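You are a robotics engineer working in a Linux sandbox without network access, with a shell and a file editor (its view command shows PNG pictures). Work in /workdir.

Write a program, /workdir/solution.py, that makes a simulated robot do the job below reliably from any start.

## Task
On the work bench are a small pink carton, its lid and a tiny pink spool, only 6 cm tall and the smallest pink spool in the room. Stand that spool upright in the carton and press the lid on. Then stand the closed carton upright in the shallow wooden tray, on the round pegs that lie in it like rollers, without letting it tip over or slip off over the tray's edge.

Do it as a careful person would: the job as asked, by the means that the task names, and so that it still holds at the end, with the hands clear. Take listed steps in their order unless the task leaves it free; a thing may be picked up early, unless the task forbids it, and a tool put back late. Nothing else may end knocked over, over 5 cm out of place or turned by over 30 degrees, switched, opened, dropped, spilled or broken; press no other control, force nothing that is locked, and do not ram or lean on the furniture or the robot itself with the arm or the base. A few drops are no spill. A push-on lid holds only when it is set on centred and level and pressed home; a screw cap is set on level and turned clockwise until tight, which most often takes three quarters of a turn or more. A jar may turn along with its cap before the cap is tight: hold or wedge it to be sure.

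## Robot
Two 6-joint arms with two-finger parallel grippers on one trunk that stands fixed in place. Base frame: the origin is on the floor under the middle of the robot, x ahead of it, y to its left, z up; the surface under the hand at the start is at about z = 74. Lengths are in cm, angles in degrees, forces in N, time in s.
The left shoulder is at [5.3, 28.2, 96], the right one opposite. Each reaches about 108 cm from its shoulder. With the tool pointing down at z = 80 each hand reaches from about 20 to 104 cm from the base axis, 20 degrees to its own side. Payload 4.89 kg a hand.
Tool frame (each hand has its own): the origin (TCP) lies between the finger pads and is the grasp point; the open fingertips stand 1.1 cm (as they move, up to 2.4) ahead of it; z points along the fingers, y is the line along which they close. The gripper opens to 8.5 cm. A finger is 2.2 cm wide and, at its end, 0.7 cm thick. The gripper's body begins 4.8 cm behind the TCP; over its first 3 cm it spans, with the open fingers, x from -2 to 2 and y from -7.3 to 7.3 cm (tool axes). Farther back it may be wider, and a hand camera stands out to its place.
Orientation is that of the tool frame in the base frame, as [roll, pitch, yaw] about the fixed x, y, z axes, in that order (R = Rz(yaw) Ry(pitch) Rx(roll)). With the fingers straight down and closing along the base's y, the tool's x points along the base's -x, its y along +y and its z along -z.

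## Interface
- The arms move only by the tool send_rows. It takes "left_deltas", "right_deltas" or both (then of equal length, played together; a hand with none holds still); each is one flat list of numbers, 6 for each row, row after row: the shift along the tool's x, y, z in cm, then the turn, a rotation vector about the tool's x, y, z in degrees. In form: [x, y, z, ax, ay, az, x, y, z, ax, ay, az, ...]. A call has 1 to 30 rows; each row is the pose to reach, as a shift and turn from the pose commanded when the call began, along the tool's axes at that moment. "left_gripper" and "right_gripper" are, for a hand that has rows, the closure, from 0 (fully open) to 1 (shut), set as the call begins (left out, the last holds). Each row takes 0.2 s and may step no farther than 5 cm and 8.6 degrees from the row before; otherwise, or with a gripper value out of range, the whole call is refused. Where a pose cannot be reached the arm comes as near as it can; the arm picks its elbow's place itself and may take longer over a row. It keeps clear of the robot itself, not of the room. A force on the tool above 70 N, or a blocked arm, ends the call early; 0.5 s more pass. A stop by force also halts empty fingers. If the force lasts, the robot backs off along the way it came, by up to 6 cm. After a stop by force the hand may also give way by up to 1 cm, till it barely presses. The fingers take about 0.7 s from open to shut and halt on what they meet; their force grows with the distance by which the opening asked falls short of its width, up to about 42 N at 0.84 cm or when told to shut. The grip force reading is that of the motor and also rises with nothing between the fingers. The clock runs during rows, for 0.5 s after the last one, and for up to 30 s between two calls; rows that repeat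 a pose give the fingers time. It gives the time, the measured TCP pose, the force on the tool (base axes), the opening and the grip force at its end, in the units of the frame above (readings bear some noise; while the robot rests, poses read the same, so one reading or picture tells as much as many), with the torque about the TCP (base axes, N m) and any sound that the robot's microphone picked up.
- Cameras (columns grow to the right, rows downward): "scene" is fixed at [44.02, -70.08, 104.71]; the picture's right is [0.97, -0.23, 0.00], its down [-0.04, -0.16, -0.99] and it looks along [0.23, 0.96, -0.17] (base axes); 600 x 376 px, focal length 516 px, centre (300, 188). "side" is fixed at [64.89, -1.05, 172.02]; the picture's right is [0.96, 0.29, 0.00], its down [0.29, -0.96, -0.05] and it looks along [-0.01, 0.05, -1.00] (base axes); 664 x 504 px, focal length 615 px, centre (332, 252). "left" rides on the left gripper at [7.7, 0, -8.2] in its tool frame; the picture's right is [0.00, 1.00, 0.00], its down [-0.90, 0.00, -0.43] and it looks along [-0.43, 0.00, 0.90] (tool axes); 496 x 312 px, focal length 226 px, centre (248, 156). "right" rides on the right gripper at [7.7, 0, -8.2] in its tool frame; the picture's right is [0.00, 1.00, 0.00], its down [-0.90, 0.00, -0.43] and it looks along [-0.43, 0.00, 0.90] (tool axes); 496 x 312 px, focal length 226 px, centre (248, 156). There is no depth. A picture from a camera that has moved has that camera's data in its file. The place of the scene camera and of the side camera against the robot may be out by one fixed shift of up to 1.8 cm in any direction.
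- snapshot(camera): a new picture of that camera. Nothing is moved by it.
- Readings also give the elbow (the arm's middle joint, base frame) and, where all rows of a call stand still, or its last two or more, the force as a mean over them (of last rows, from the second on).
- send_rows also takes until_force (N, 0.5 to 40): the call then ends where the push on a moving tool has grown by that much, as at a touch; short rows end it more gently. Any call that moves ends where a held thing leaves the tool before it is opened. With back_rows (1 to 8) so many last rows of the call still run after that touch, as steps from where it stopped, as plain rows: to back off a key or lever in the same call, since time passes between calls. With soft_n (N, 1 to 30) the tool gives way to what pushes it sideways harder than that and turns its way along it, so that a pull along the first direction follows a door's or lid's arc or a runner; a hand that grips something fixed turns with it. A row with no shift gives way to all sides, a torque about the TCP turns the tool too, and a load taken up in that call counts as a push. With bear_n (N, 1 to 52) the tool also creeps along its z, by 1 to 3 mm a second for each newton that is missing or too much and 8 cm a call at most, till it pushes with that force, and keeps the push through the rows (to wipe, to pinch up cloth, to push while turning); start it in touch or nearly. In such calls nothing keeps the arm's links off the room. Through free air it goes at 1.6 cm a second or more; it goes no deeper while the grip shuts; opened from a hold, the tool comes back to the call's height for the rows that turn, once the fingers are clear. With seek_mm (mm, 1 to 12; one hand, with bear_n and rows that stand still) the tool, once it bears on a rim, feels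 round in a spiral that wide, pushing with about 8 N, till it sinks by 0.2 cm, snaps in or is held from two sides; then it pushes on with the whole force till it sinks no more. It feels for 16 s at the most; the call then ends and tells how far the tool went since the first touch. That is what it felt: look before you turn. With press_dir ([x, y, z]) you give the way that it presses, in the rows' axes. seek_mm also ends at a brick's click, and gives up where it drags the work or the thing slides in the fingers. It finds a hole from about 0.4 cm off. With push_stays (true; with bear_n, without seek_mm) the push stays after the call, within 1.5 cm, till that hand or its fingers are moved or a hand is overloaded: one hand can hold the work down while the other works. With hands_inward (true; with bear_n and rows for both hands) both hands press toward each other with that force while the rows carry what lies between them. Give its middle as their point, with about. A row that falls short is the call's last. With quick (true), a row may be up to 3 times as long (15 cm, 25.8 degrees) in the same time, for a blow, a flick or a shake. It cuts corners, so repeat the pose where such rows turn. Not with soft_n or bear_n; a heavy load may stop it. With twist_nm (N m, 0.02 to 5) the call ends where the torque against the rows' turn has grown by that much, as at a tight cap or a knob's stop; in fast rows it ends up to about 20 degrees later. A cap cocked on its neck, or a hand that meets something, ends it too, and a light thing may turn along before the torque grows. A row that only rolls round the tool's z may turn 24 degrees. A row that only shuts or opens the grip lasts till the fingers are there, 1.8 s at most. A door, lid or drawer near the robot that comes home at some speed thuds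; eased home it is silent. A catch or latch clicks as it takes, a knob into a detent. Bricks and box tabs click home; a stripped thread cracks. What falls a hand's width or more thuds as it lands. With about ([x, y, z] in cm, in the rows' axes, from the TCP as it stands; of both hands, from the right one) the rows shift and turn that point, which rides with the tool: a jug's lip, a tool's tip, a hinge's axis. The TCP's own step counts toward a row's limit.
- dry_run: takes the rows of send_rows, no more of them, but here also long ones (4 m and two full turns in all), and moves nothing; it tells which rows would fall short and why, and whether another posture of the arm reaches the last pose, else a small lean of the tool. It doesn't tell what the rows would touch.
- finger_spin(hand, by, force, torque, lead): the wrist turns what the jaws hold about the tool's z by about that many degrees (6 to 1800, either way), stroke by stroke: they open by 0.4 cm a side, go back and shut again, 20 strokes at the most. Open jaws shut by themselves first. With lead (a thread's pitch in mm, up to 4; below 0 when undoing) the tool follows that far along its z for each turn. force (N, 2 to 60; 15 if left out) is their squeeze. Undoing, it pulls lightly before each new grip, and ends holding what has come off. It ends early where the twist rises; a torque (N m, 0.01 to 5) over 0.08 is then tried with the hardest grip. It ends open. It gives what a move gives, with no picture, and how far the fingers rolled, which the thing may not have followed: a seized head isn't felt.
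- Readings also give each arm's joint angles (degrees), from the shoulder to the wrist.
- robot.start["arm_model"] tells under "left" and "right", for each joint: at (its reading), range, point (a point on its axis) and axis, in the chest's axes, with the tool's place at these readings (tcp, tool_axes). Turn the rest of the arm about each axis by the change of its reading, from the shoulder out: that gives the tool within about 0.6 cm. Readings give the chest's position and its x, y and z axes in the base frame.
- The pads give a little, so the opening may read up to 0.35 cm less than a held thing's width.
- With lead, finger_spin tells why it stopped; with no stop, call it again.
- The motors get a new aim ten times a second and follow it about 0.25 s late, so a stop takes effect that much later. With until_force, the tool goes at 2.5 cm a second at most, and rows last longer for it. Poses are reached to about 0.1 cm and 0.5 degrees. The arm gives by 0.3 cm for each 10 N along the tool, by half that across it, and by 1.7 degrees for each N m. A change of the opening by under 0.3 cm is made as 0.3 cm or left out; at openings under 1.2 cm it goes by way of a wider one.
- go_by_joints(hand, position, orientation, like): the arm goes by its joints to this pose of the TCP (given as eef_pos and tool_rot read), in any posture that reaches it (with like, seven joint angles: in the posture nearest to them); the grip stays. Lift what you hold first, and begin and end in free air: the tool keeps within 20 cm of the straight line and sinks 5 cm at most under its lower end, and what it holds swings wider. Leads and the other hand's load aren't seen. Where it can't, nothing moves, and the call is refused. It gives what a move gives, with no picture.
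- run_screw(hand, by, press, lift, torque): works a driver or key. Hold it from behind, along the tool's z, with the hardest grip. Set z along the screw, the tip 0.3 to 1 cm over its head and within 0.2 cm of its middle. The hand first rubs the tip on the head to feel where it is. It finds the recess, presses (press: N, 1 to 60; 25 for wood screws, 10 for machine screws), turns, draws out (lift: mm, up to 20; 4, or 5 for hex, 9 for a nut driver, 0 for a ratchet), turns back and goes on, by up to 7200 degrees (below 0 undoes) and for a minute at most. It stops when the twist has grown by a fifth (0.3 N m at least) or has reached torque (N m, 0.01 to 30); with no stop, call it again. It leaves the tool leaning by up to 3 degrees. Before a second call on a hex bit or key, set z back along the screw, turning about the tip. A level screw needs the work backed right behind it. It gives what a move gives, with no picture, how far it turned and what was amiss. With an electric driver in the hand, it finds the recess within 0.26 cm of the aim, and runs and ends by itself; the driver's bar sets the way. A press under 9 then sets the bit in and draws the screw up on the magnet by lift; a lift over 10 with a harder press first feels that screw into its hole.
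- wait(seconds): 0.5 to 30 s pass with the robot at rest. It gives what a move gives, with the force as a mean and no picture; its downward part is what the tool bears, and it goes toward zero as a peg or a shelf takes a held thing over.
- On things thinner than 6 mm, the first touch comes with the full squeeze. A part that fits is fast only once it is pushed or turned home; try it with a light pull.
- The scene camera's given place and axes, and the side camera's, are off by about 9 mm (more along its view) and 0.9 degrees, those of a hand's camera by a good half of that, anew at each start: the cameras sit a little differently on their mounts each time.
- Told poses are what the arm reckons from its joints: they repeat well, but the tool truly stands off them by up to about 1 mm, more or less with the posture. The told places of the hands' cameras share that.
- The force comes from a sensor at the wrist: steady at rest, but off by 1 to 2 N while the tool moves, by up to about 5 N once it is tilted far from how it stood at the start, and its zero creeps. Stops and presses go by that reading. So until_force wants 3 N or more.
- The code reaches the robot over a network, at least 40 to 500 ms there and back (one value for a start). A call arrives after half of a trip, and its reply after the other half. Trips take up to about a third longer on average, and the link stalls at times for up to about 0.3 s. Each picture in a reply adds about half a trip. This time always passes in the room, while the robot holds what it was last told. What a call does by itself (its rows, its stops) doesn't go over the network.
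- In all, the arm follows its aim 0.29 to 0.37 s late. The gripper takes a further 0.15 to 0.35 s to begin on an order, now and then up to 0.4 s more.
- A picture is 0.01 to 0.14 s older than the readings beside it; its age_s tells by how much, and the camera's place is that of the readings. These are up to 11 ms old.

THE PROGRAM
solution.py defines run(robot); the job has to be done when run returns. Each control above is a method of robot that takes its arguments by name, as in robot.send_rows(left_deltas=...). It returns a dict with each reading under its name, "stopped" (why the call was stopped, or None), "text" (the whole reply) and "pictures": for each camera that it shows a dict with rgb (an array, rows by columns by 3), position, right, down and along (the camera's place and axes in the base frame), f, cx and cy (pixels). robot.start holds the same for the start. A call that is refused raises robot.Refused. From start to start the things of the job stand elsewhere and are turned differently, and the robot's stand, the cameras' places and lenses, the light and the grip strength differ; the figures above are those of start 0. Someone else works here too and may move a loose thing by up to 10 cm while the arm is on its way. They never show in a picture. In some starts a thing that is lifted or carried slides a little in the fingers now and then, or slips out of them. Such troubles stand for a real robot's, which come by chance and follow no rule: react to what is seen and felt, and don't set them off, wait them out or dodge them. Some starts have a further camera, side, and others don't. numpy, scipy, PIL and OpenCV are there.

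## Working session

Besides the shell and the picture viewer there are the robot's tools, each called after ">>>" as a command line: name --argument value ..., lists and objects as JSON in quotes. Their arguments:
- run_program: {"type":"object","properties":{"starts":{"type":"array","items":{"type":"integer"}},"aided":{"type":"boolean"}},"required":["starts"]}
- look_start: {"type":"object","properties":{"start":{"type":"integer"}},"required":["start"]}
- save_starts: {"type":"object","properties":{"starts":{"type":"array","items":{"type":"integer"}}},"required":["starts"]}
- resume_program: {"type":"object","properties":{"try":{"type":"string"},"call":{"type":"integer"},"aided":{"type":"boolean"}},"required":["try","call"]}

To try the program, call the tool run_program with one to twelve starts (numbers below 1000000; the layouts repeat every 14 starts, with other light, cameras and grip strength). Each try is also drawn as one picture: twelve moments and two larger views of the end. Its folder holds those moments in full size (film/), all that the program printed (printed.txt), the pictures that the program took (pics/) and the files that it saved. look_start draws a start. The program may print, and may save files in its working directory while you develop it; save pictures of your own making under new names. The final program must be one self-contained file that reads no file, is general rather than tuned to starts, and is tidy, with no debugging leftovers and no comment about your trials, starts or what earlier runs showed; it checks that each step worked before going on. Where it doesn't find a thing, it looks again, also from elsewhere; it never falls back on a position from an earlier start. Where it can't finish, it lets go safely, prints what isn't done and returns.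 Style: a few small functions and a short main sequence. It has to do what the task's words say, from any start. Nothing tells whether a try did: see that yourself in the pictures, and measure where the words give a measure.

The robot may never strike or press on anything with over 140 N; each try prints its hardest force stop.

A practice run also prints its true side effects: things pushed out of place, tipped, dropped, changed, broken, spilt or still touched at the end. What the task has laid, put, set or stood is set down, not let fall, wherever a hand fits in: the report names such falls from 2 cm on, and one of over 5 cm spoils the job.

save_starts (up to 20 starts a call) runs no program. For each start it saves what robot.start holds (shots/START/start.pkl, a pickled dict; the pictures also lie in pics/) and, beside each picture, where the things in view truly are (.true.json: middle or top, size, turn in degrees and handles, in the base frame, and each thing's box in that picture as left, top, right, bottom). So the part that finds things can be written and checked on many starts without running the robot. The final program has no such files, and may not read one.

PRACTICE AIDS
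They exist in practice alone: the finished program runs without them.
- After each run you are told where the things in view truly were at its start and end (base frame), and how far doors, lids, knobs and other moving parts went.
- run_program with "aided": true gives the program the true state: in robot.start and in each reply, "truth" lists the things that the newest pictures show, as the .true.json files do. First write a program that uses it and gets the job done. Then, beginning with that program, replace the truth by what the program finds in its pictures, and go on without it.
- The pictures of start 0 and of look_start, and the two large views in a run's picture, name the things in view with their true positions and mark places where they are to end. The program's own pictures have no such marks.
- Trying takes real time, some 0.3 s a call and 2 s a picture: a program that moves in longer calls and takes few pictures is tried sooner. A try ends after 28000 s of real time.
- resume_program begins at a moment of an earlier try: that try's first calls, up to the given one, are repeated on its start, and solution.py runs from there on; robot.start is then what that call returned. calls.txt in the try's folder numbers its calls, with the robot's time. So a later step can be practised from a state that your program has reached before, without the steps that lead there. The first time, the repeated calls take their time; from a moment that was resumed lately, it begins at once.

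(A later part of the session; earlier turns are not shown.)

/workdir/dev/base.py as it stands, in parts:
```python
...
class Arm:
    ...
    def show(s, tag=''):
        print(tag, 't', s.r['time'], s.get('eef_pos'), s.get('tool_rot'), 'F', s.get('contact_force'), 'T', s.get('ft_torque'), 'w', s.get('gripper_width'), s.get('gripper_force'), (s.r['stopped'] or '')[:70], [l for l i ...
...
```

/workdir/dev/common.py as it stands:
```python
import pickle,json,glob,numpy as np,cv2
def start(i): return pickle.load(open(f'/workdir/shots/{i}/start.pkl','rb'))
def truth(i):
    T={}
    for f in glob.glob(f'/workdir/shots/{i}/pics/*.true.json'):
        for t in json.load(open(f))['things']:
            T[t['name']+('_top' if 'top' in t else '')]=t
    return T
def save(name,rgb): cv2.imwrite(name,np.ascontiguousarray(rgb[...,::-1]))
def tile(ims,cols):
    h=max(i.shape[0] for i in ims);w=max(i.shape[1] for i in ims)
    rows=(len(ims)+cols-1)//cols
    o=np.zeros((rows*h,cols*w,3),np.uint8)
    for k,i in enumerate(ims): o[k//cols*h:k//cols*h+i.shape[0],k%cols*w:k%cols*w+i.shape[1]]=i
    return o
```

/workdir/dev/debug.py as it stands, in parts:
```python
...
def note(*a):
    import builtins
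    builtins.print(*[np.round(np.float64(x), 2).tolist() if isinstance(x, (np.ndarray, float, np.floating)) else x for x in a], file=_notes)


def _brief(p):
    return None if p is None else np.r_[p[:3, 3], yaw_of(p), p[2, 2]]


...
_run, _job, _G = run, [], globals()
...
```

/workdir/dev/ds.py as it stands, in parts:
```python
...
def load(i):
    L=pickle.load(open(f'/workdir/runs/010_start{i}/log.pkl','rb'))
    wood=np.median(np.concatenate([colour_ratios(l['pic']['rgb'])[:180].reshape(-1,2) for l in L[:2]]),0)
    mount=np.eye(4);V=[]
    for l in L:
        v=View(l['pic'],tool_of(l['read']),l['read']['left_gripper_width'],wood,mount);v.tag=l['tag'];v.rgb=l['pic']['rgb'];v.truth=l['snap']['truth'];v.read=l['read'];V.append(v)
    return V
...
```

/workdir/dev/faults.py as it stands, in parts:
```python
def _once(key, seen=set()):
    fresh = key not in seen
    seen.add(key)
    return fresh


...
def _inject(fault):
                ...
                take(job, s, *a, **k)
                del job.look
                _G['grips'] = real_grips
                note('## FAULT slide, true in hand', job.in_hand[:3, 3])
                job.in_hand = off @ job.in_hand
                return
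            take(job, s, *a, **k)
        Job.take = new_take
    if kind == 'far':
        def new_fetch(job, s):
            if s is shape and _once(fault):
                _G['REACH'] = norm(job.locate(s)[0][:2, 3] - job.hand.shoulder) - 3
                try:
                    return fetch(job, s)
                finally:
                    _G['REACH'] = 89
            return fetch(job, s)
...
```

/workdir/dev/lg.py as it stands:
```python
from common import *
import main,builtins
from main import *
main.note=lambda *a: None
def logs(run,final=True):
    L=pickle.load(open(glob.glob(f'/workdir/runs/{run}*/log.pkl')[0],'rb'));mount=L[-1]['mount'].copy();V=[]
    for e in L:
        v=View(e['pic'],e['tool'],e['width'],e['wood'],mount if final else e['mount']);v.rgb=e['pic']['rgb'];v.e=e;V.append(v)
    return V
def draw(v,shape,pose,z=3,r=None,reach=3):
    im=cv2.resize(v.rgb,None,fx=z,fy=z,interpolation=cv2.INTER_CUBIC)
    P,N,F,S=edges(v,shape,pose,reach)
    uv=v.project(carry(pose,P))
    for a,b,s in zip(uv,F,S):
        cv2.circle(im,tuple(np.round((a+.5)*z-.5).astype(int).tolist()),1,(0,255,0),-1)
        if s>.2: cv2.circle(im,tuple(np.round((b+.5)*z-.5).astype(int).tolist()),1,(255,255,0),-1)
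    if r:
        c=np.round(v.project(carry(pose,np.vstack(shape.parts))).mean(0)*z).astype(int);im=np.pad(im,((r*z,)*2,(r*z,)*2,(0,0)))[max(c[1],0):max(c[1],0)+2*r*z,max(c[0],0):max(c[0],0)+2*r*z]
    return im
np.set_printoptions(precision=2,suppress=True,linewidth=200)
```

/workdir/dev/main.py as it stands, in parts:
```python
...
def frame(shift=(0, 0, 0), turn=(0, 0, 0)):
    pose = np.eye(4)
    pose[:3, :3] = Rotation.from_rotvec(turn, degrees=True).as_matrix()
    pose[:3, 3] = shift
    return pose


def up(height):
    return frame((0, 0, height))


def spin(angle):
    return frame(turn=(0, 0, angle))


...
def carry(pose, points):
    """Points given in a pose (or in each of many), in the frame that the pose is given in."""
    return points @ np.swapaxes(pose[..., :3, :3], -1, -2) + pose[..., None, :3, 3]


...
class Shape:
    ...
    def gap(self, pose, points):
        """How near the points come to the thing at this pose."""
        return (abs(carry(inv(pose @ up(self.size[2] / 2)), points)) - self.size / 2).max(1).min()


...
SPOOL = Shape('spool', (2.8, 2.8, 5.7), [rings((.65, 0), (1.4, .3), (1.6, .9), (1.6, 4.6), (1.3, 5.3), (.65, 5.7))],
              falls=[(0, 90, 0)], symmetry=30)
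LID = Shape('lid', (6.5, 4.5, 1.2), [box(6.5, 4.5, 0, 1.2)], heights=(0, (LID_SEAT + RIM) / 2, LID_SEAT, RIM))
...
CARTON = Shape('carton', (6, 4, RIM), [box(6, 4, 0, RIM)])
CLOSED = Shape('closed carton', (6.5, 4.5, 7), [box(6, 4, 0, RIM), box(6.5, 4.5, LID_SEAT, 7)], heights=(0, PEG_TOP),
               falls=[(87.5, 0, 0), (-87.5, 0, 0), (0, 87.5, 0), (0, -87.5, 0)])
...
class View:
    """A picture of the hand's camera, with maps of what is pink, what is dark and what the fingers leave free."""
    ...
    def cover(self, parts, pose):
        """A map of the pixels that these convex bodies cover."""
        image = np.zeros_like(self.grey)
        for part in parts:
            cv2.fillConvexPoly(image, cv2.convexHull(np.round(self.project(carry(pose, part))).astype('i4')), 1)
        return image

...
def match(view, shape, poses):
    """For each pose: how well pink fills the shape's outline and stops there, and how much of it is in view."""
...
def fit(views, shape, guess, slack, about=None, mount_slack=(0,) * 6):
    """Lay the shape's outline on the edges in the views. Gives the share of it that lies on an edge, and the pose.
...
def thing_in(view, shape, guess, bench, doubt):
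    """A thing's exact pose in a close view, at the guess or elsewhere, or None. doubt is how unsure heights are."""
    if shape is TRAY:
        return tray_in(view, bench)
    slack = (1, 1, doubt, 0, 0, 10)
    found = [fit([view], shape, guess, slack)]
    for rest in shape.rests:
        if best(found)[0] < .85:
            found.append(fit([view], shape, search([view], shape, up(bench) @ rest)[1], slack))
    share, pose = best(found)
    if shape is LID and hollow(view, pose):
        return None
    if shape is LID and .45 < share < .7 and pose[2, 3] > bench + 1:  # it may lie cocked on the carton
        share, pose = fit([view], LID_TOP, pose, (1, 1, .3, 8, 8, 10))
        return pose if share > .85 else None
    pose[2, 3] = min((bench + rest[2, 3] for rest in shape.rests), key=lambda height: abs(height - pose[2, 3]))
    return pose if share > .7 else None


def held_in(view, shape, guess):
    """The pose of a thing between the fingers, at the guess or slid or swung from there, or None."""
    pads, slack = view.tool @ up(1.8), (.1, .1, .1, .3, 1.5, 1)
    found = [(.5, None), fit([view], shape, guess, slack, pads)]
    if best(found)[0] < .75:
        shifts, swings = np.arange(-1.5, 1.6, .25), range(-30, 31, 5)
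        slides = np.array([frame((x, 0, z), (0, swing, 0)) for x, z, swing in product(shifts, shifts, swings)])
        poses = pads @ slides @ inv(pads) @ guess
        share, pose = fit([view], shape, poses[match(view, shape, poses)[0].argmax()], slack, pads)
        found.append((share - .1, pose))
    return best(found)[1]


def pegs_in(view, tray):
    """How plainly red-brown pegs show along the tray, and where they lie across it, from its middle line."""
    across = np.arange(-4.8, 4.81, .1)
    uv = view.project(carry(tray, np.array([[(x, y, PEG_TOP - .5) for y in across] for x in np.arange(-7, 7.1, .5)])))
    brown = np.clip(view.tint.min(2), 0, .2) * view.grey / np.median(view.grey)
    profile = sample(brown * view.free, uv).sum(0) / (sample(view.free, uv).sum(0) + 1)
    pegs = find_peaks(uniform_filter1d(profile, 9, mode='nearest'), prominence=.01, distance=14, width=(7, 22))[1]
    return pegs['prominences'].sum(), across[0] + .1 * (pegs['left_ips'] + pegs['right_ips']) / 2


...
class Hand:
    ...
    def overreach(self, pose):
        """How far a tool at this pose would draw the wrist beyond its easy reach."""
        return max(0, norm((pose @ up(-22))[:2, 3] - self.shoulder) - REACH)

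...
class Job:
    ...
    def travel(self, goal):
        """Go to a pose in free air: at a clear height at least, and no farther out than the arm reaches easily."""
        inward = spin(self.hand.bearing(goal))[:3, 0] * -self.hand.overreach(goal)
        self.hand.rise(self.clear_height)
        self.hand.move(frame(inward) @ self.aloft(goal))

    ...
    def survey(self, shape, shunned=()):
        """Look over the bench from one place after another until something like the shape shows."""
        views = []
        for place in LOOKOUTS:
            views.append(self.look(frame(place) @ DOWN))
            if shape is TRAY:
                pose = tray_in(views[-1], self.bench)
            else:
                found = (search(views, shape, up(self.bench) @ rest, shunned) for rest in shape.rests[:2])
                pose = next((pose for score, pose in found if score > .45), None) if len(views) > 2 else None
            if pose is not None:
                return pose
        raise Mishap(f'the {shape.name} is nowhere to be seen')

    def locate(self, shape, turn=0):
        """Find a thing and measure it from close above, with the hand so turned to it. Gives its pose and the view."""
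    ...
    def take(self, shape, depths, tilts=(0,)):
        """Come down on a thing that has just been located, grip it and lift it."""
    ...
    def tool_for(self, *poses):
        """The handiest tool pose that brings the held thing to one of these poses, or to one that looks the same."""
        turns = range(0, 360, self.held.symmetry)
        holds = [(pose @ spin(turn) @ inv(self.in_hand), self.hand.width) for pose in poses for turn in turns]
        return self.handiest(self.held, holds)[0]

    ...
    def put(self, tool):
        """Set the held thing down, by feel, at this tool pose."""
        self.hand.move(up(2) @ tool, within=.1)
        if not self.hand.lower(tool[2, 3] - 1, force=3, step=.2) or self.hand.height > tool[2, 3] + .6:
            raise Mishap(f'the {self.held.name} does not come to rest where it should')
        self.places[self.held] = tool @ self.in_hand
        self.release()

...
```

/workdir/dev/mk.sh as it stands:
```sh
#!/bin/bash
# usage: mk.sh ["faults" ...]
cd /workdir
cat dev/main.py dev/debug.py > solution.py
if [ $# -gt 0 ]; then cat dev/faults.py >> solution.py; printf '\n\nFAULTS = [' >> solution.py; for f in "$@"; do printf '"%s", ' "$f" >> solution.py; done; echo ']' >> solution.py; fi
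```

View /tmp/a.png

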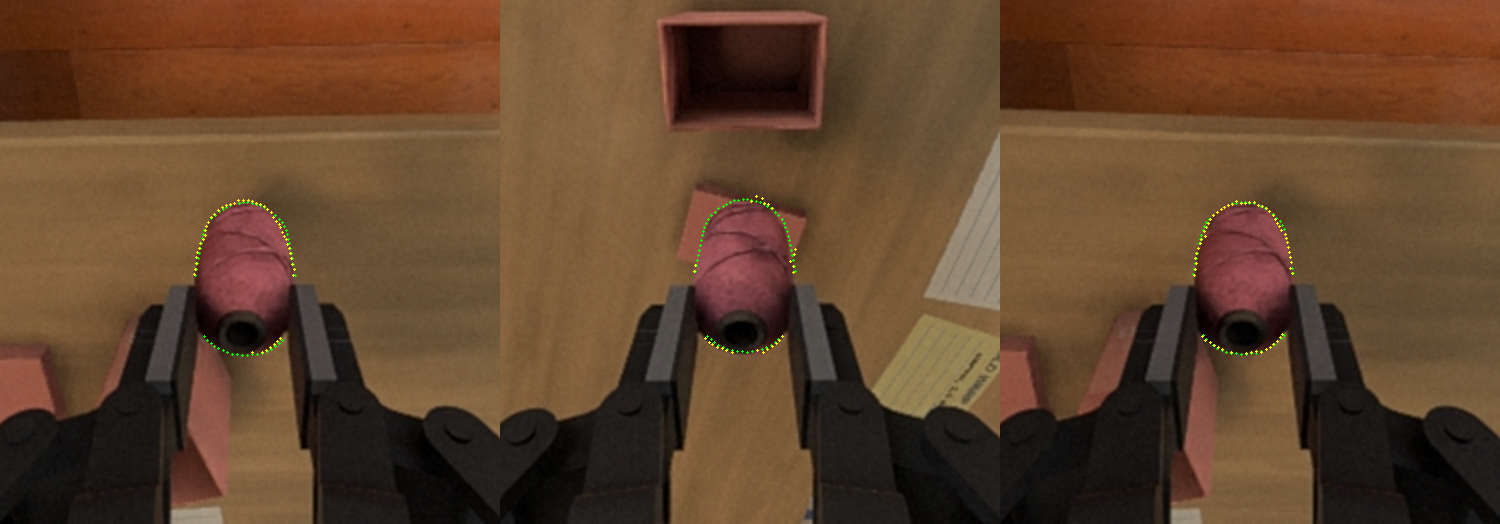

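```bash
cd /workdir; cat > dev/stats.py <<'E'
import sys,re,glob,collections,numpy as np
np.set_printoptions(precision=2,suppress=True,linewidth=200)
A=collections.defaultdict(list)
for pat in sys.argv[1:]:
  for d in sorted(glob.glob(f'/workdir/runs/{pat}*/notes.txt')):
    r=d.split('/')[-2]; fits=[]; srch=[]
    for line in open(d):
        if line.startswith('-- look'):
            if srch: A['survey '+srch[-1][0]].append((srch[-1][1],r))
            fits=[];srch=[]
        m=re.match(r'   fit (.*) (\d) ([\d.]+) \[',line)
        if m:
            fits.append(float(m[3]))
            if m[2]=='7': last=float(m[3])
            if m[2]=='7' and 1: A['calib7'].append((last,r))
        m=re.match(r'   search (.*) ([3-8]) ([-\d.]+) \[',line)
        if m: srch.append((m[1],float(m[3])))
        m=re.match(r'(thing|held) ([a-z ]+) (None|\[)',line)
        if m and fits: A[f'{m[1]} {m[2]} {"no" if m[3]=="None" else "yes"}'].append((max(fits),r)); fits=[]
        m=re.match(r'pegs ([\d.]+) \[(.*?)\]',line)
        if m and float(m[1])>.05: A['pegs'].append((float(m[1]),r))
for k,v in sorted(A.items()):
    v.sort(reverse=k.endswith('no')); print(k,len(v),'median',np.median([x[0] for x in v]),' '.join(f'{a}@{b[1:3]}/{b[9:]}' for a,b in v[:5]))
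E
python3 dev/stats.py 014 015 016 018 019 020 021
```

```text
calib7 110 median 0.98 0.6@19/39 0.62@19/39 0.62@19/39 0.64@19/39 0.65@19/39
held carton yes 8 median 0.88 0.72@15/36 0.77@15/36 0.79@16/30 0.86@15/30 0.9@15/30
held closed carton no 2 median 0.39 0.41@20/29 0.37@20/29
held closed carton yes 73 median 0.91 0.64@19/38 0.78@15/36 0.78@16/29 0.78@20/29 0.79@14/37
held lid yes 76 median 1.0 0.7@18/33 0.71@20/33 0.86@16/30 0.9@15/32 0.91@15/36
held spool no 4 median 0.42 0.44@21/51 0.42@21/51 0.42@21/51 0.39@21/51
held spool yes 85 median 0.93 0.69@21/44 0.73@15/30 0.73@21/49 0.74@18/35 0.76@19/38
pegs 254 median 0.24 0.14@18/35 0.14@18/35 0.17@18/35 0.17@18/35 0.18@16/34
survey carton 39 median 0.86 0.7@20/29 0.72@18/29 0.73@16/29 0.73@19/29 0.74@21/41
survey closed carton 36 median 0.47 0.28@19/38 0.29@19/38 0.3@19/38 0.3@19/38 0.33@19/38
survey lid 65 median 0.56 0.26@16/33 0.26@16/33 0.26@16/33 0.27@16/33 0.27@16/33
survey spool 35 median 0.73 0.52@19/38 0.53@14/37 0.53@16/29 0.53@18/35 0.53@19/29
thing carton yes 160 median 0.99 0.71@18/33 0.85@21/42 0.86@15/30 0.86@21/52 0.87@20/39
thing closed carton no 20 median 0.385 0.48@19/38 0.47@19/38 0.47@19/38 0.46@19/38 0.44@19/38
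thing closed carton yes 94 median 0.99 0.76@20/29 0.77@20/29 0.8@20/29 0.81@20/29 0.82@16/29
thing lid no 8 median 0.54 0.65@18/29 0.58@16/33 0.58@16/33 0.57@16/33 0.51@18/29
thing lid yes 84 median 1.0 0.75@16/29 0.76@18/29 0.88@16/29 0.92@19/39 0.93@19/39
thing spool no 1 median 0.52 0.52@19/38
thing spool yes 65 median 0.93 0.85@15/30 0.85@19/31 0.86@18/31 0.86@18/31 0.86@18/31
thing tray no 1 median 0.21 0.21@14/31
thing tray yes 3 median 0.65 0.59@14/31 0.65@14/37 0.73@14/32
```

```bash
cd /workdir; python3 - <<'E'
p='/workdir/dev/main.py'; s=open(p).read()
def rep(a,b):
    global s
    assert s.count(a)==1,a
    s=s.replace(a,b)
a=s.index("def held_in("); b=s.index("def pegs_in")
s=s[:a]+'''def held_in(view, shape, guess):
    """The pose of a thing between the fingers, at the guess or slid or swung from there, or None.

    In front of something pink its outline does not show. The guess then stands as long as pink fills it.
    """
    pads, slack = view.tool @ up(1.8), (.1, .1, .1, .3, 1.5, 1)
    share, pose = fit([view], shape, guess, slack, pads)
    if share < .75:
        shifts, swings = np.arange(-1.5, 1.6, .25), range(-30, 31, 5)
        slides = np.array([frame((x, 0, z), (0, swing, 0)) for x, z, swing in product(shifts, shifts, swings)])
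        poses = pads @ slides @ inv(pads) @ guess
        slid_share, slid = fit([view], shape, poses[match(view, shape, poses)[0].argmax()], slack, pads)
        if slid_share > max(.7, share + .1):
            return slid
    if share > .55:
        return pose
    inside = view.cover(shape.parts, guess) * view.free
    return guess if (inside * (view.pink > .5)).sum() > .7 * inside.sum() else None


'''+s[b:]
rep("return pose if share > .7 else None","return pose if share > .62 else None")
rep('''                pose = next((pose for score, pose in found if score > .45), None) if len(views) > 2 else None
''','''                enough = .54 - .03 * len(views)
                pose = next((pose for score, pose in found if score > enough), None) if len(views) > 2 else None
''')
open(p,'w').write(s)
E
cat > /tmp/t.py <<'E'
import sys,re; sys.path.insert(0,'/workdir/dev')
from lg import *
import collections
A=collections.defaultdict(list)
for d in sorted(glob.glob('/workdir/runs/02[01]_*/log.pkl')):
    for k,e in enumerate(pickle.load(open(d,'rb'))):
        if not e['held'] or e['width']<1: continue
        sh={'spool':SPOOL,'lid':LID,'closed carton':CLOSED,'carton':CARTON}[e['held']]
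        v=View(e['pic'],e['tool'],e['width'],e['wood'],e['mount'].copy()); g=v.tool@e['in_hand']
        inside=v.cover(sh.parts,g)*v.free
        A[sh.name].append(round(float((inside*(v.pink>.5)).sum()/inside.sum()),2))
        if 'start51' in d:
            p=held_in(v,sh,g); print(k,None if p is None else (inv(g)@p)[:3,3])
for k,v in A.items(): print(k,np.sort(v)[:12])
E
python3 /tmp/t.py
```

```text
20 [-0.02 -0.03 -0.04]
21 [0. 0. 0.]
24 [ 0.02 -0.   -0.04]
25 [-0.  0.  0.]
28 [ 0.    0.04 -0.03]
29 [-0.  0.  0.]
32 [ 0.07  0.09 -0.03]
33 [-0. -0.  0.]
spool [0.83 0.83 0.84 0.84 0.84 0.84 0.85 0.85 0.85 0.85 0.85 0.85]
lid [0.9  0.96 0.97 0.97 0.97 0.97 0.97 0.97 0.98 0.98 0.98 0.98]
closed carton [0.86 0.9  0.9  0.9  0.9  0.9  0.9  0.9  0.9  0.91 0.91 0.91]
```

```bash
cd /workdir; cat > dev/moved.py <<'E'
import sys,re,glob,json,numpy as np
T={}
sys.path.insert(0,'/workdir/dev')
from common import truth
for i in range(14):
    t=truth(i); T[i]={n:np.array(t[k]['middle'][:2]) for n,k in (('carton','label box'),('lid','box lid'),('spool','yarn spool')) if k in t and 'middle' in t[k]}
for pat in sys.argv[1:]:
  for d in sorted(glob.glob(f'/workdir/runs/{pat}*/notes.txt')):
    r=d.split('/')[-2]; s=int(r.split('start')[1]); P=dict(T[s%14]); txt=open(d).read()
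    if 'FAULT ' in txt: txt=txt[:txt.index('FAULT ')]
    t=0; n=0; out=[]
    for line in txt.splitlines():
        m=re.match(r'-- look (\d+) t ([\d.]+)',line)
        if m: t=m[2]
        if line.startswith('took closed'): break
        m=re.match(r'thing (?:closed )?(carton|lid|spool) (\[.*\])',line)
        if m:
            p=np.array(eval(m[2])[:2])
            if m[1] in P and np.linalg.norm(p-P[m[1]])>2: out.append(f'{m[1]} {P[m[1]].round(1)}->{p.round(1)} t={t} nth={n}')
            P[m[1]]=p; n+=m[1]=='carton'
    if out: print(r,out)
E
python3 dev/moved.py 014 015 016 018 019 020 021; grep -h "^thing carton" -m1 runs/01[23]*/notes.txt | head -3
```

```text
015_start30 ['carton [ 53.4 -12.4]->[64.   4.6] t=112.5 nth=3']
015_start32 ['carton [ 57.4 -25.1]->[66.2 18. ] t=98.1 nth=3']
015_start36 ['carton [ 52.9 -24.2]->[64.4  0.7] t=99.0 nth=3']
016_start30 ['carton [ 53.4 -12.4]->[64.5  4.5] t=113.1 nth=3']
018_start31 ['spool [59.4 18.4]->[57.1  2.8] t=123.2 nth=2']
```

```bash
cd /workdir; python3 - <<'E'
p='dev/moved.py'; s=open(p).read()
s=s.replace("for pat in sys.argv","T[9]['carton']=np.array([54.6,-7.0])\nprint({i:list(v) for i,v in T.items() if len(v)<3})\nfor pat in sys.argv")
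open(p,'w').write(s)
E
python3 dev/moved.py 014 015 016 018 019 020 021; ls runs | cut -c1-3 | uniq -c | tr '\n' ' '; sed -n 1,30p runs/013_start32/notes.txt | cut -c1-100
```

```text
{0: [], 1: [], 2: [], 3: [], 4: [], 5: [], 6: [], 7: [], 8: [], 9: ['carton'], 10: [], 11: [], 12: [], 13: []}
015_start30 ['carton [ 53.4 -12.4]->[64.   4.6] t=112.5 nth=3']
015_start32 ['carton [ 57.4 -25.1]->[66.2 18. ] t=98.1 nth=3']
015_start36 ['carton [ 52.9 -24.2]->[64.4  0.7] t=99.0 nth=3']
016_start30 ['carton [ 53.4 -12.4]->[64.5  4.5] t=113.1 nth=3']
018_start31 ['spool [59.4 18.4]->[57.1  2.8] t=123.2 nth=2']
021_start51 ['carton [54.6 -7. ]->[62.4 -3.6] t=56.4 nth=0']
      1 002       1 003       1 004       1 005       1 006       1 007       1 008       1 009      10 010       2 011       8 012      12 013       3 014       3 015       4 016       1 017       4 018       4 019       5 020      12 021 -- look 0 t 3.7 [59.95, 24.05, 108.01] -0.0
-- look 1 t 6.1 [60.06, 1.96, 107.89] 0.0
-- look 2 t 9.4 [60.03, -19.89, 108.12] 0.0
survey lid 0.9100000262260437 [70.5, -19.0, 74.0] -0.0
-- look 3 t 12.8 [72.45, -19.18, 89.94] 0.0
recognise lid 1.0 [70.48, -18.58, 73.86] 0.06
-- look 4 t 15.2 [70.5, -18.54, 97.94] -43.6
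-- look 5 t 18.9 [63.87, -12.45, 88.09] -132.7
-- look 6 t 20.9 [70.38, -18.65, 84.93] -133.1
-- look 7 t 24.5 [70.56, -18.51, 84.99] -43.3
-- look 8 t 28.0 [70.44, -18.58, 85.0] 46.7
-- look 9 t 30.1 [63.92, -12.41, 88.01] 46.6
-- look 10 t 33.1 [66.85, -15.1, 85.0] 112.0
cal 1 0.98 [0.12, -0.03, 0.29] [0.01, 0.05, 0.01] [69.87, -18.64, 74.0]
cal 3 0.95 [0.35, -0.26, -0.11] [0.14, 0.48, 0.25] [69.91, -18.01, 74.0]
cal 7 0.95 [0.34, -0.41, -0.11] [-0.1, 0.58, 0.26] [69.97, -17.97, 74.0]
cal 7 0.95 [0.33, -0.41, -0.11] [-0.12, 0.6, 0.26] [69.97, -17.97, 74.0]
-- look 11 t 48.5 [70.44, -18.59, 84.98] -43.2
cal 74.05 0.93 [0.3, -0.4, -0.15] [-0.14, 0.68, 0.24] [69.98, -17.97, 74.05]
-- look 12 t 52.3 [60.1, 24.05, 108.02] -0.2
-- look 13 t 55.5 [60.08, 2.1, 107.85] 0.3
-- look 14 t 58.0 [59.9, -20.07, 108.04] -0.1
survey carton 0.8500000238418579 [57.0, -25.0, 74.05] -0.0
-- look 15 t 61.7 [57.04, -30.06, 87.04] -90.2
recognise carton 0.78 [60.08, -30.11, 73.98] 1.36
-- look 16 t 67.5 [59.96, -25.08, 87.12] 91.6
recognise carton 0.98 [61.33, -32.12, 73.9] 1.19
-- look 17 t 69.0 [61.29, -27.12, 86.97] 91.0
recognise carton 0.83 [61.32, -32.13, 73.98] 1.02
-- look 18 t 73.0 [59.93, 24.04, 107.89] 0.2
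```

```bash
cd /workdir; python3 - <<'E'
p='/workdir/dev/faults.py'; s=open(p).read()
s=s.replace("    if kind == 'far':",'''    if kind == 'crowd':
        real = _G['stand_spool']

        def stand_spool(job):
            if _once(fault):
                import os
                rng = np.random.default_rng(int(os.getcwd().split('start')[-1]))
                lid = job.places[LID]
                spool = job.locate(SPOOL)[0]
                old = job.locate(CARTON)[0]
                foot = np.array([(x, y, .5) for x in np.linspace(-3, 3, 13) for y in np.linspace(-2, 2, 9)])
                while True:
                    new = frame((*((lid if shape is LID else spool)[:2, 3] + rng.uniform(-9, 9, 2)), job.bench)) @ spin(rng.uniform(0, 180))
                    gaps = {LID: LID.gap(lid, carry(new, foot)), SPOOL: SPOOL.gap(spool, carry(new, foot))}
                    if 1.5 < gaps[shape] < 2.8 and min(gaps.values()) > 1.5 and -13 < new[0, 3] - lid[0, 3] < 8 and new[1, 3] - lid[1, 3] < 34 and not job.hand.overreach(frame((2, -2, 0)) @ new):
                        break
                job.take(CARTON, depths=(1.5,))
                job.travel(job.tool_for(new))
                job.put(job.tool_for(new))
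                note('## FAULT crowd', _brief(new), gaps[shape])
                job.places = {LID: lid, CARTON: old}
            real(job)
        _G['stand_spool'] = stand_spool
    if kind == 'far':''')
open(p,'w').write(s)
E
dev/mk.sh "53=crowd:lid" "54=crowd:spool" "55=crowd:lid" "56=crowd:spool" "57=crowd:lid" "58=crowd:spool" "59=crowd:lid" "60=crowd:spool"
```

```text
(no output)
```

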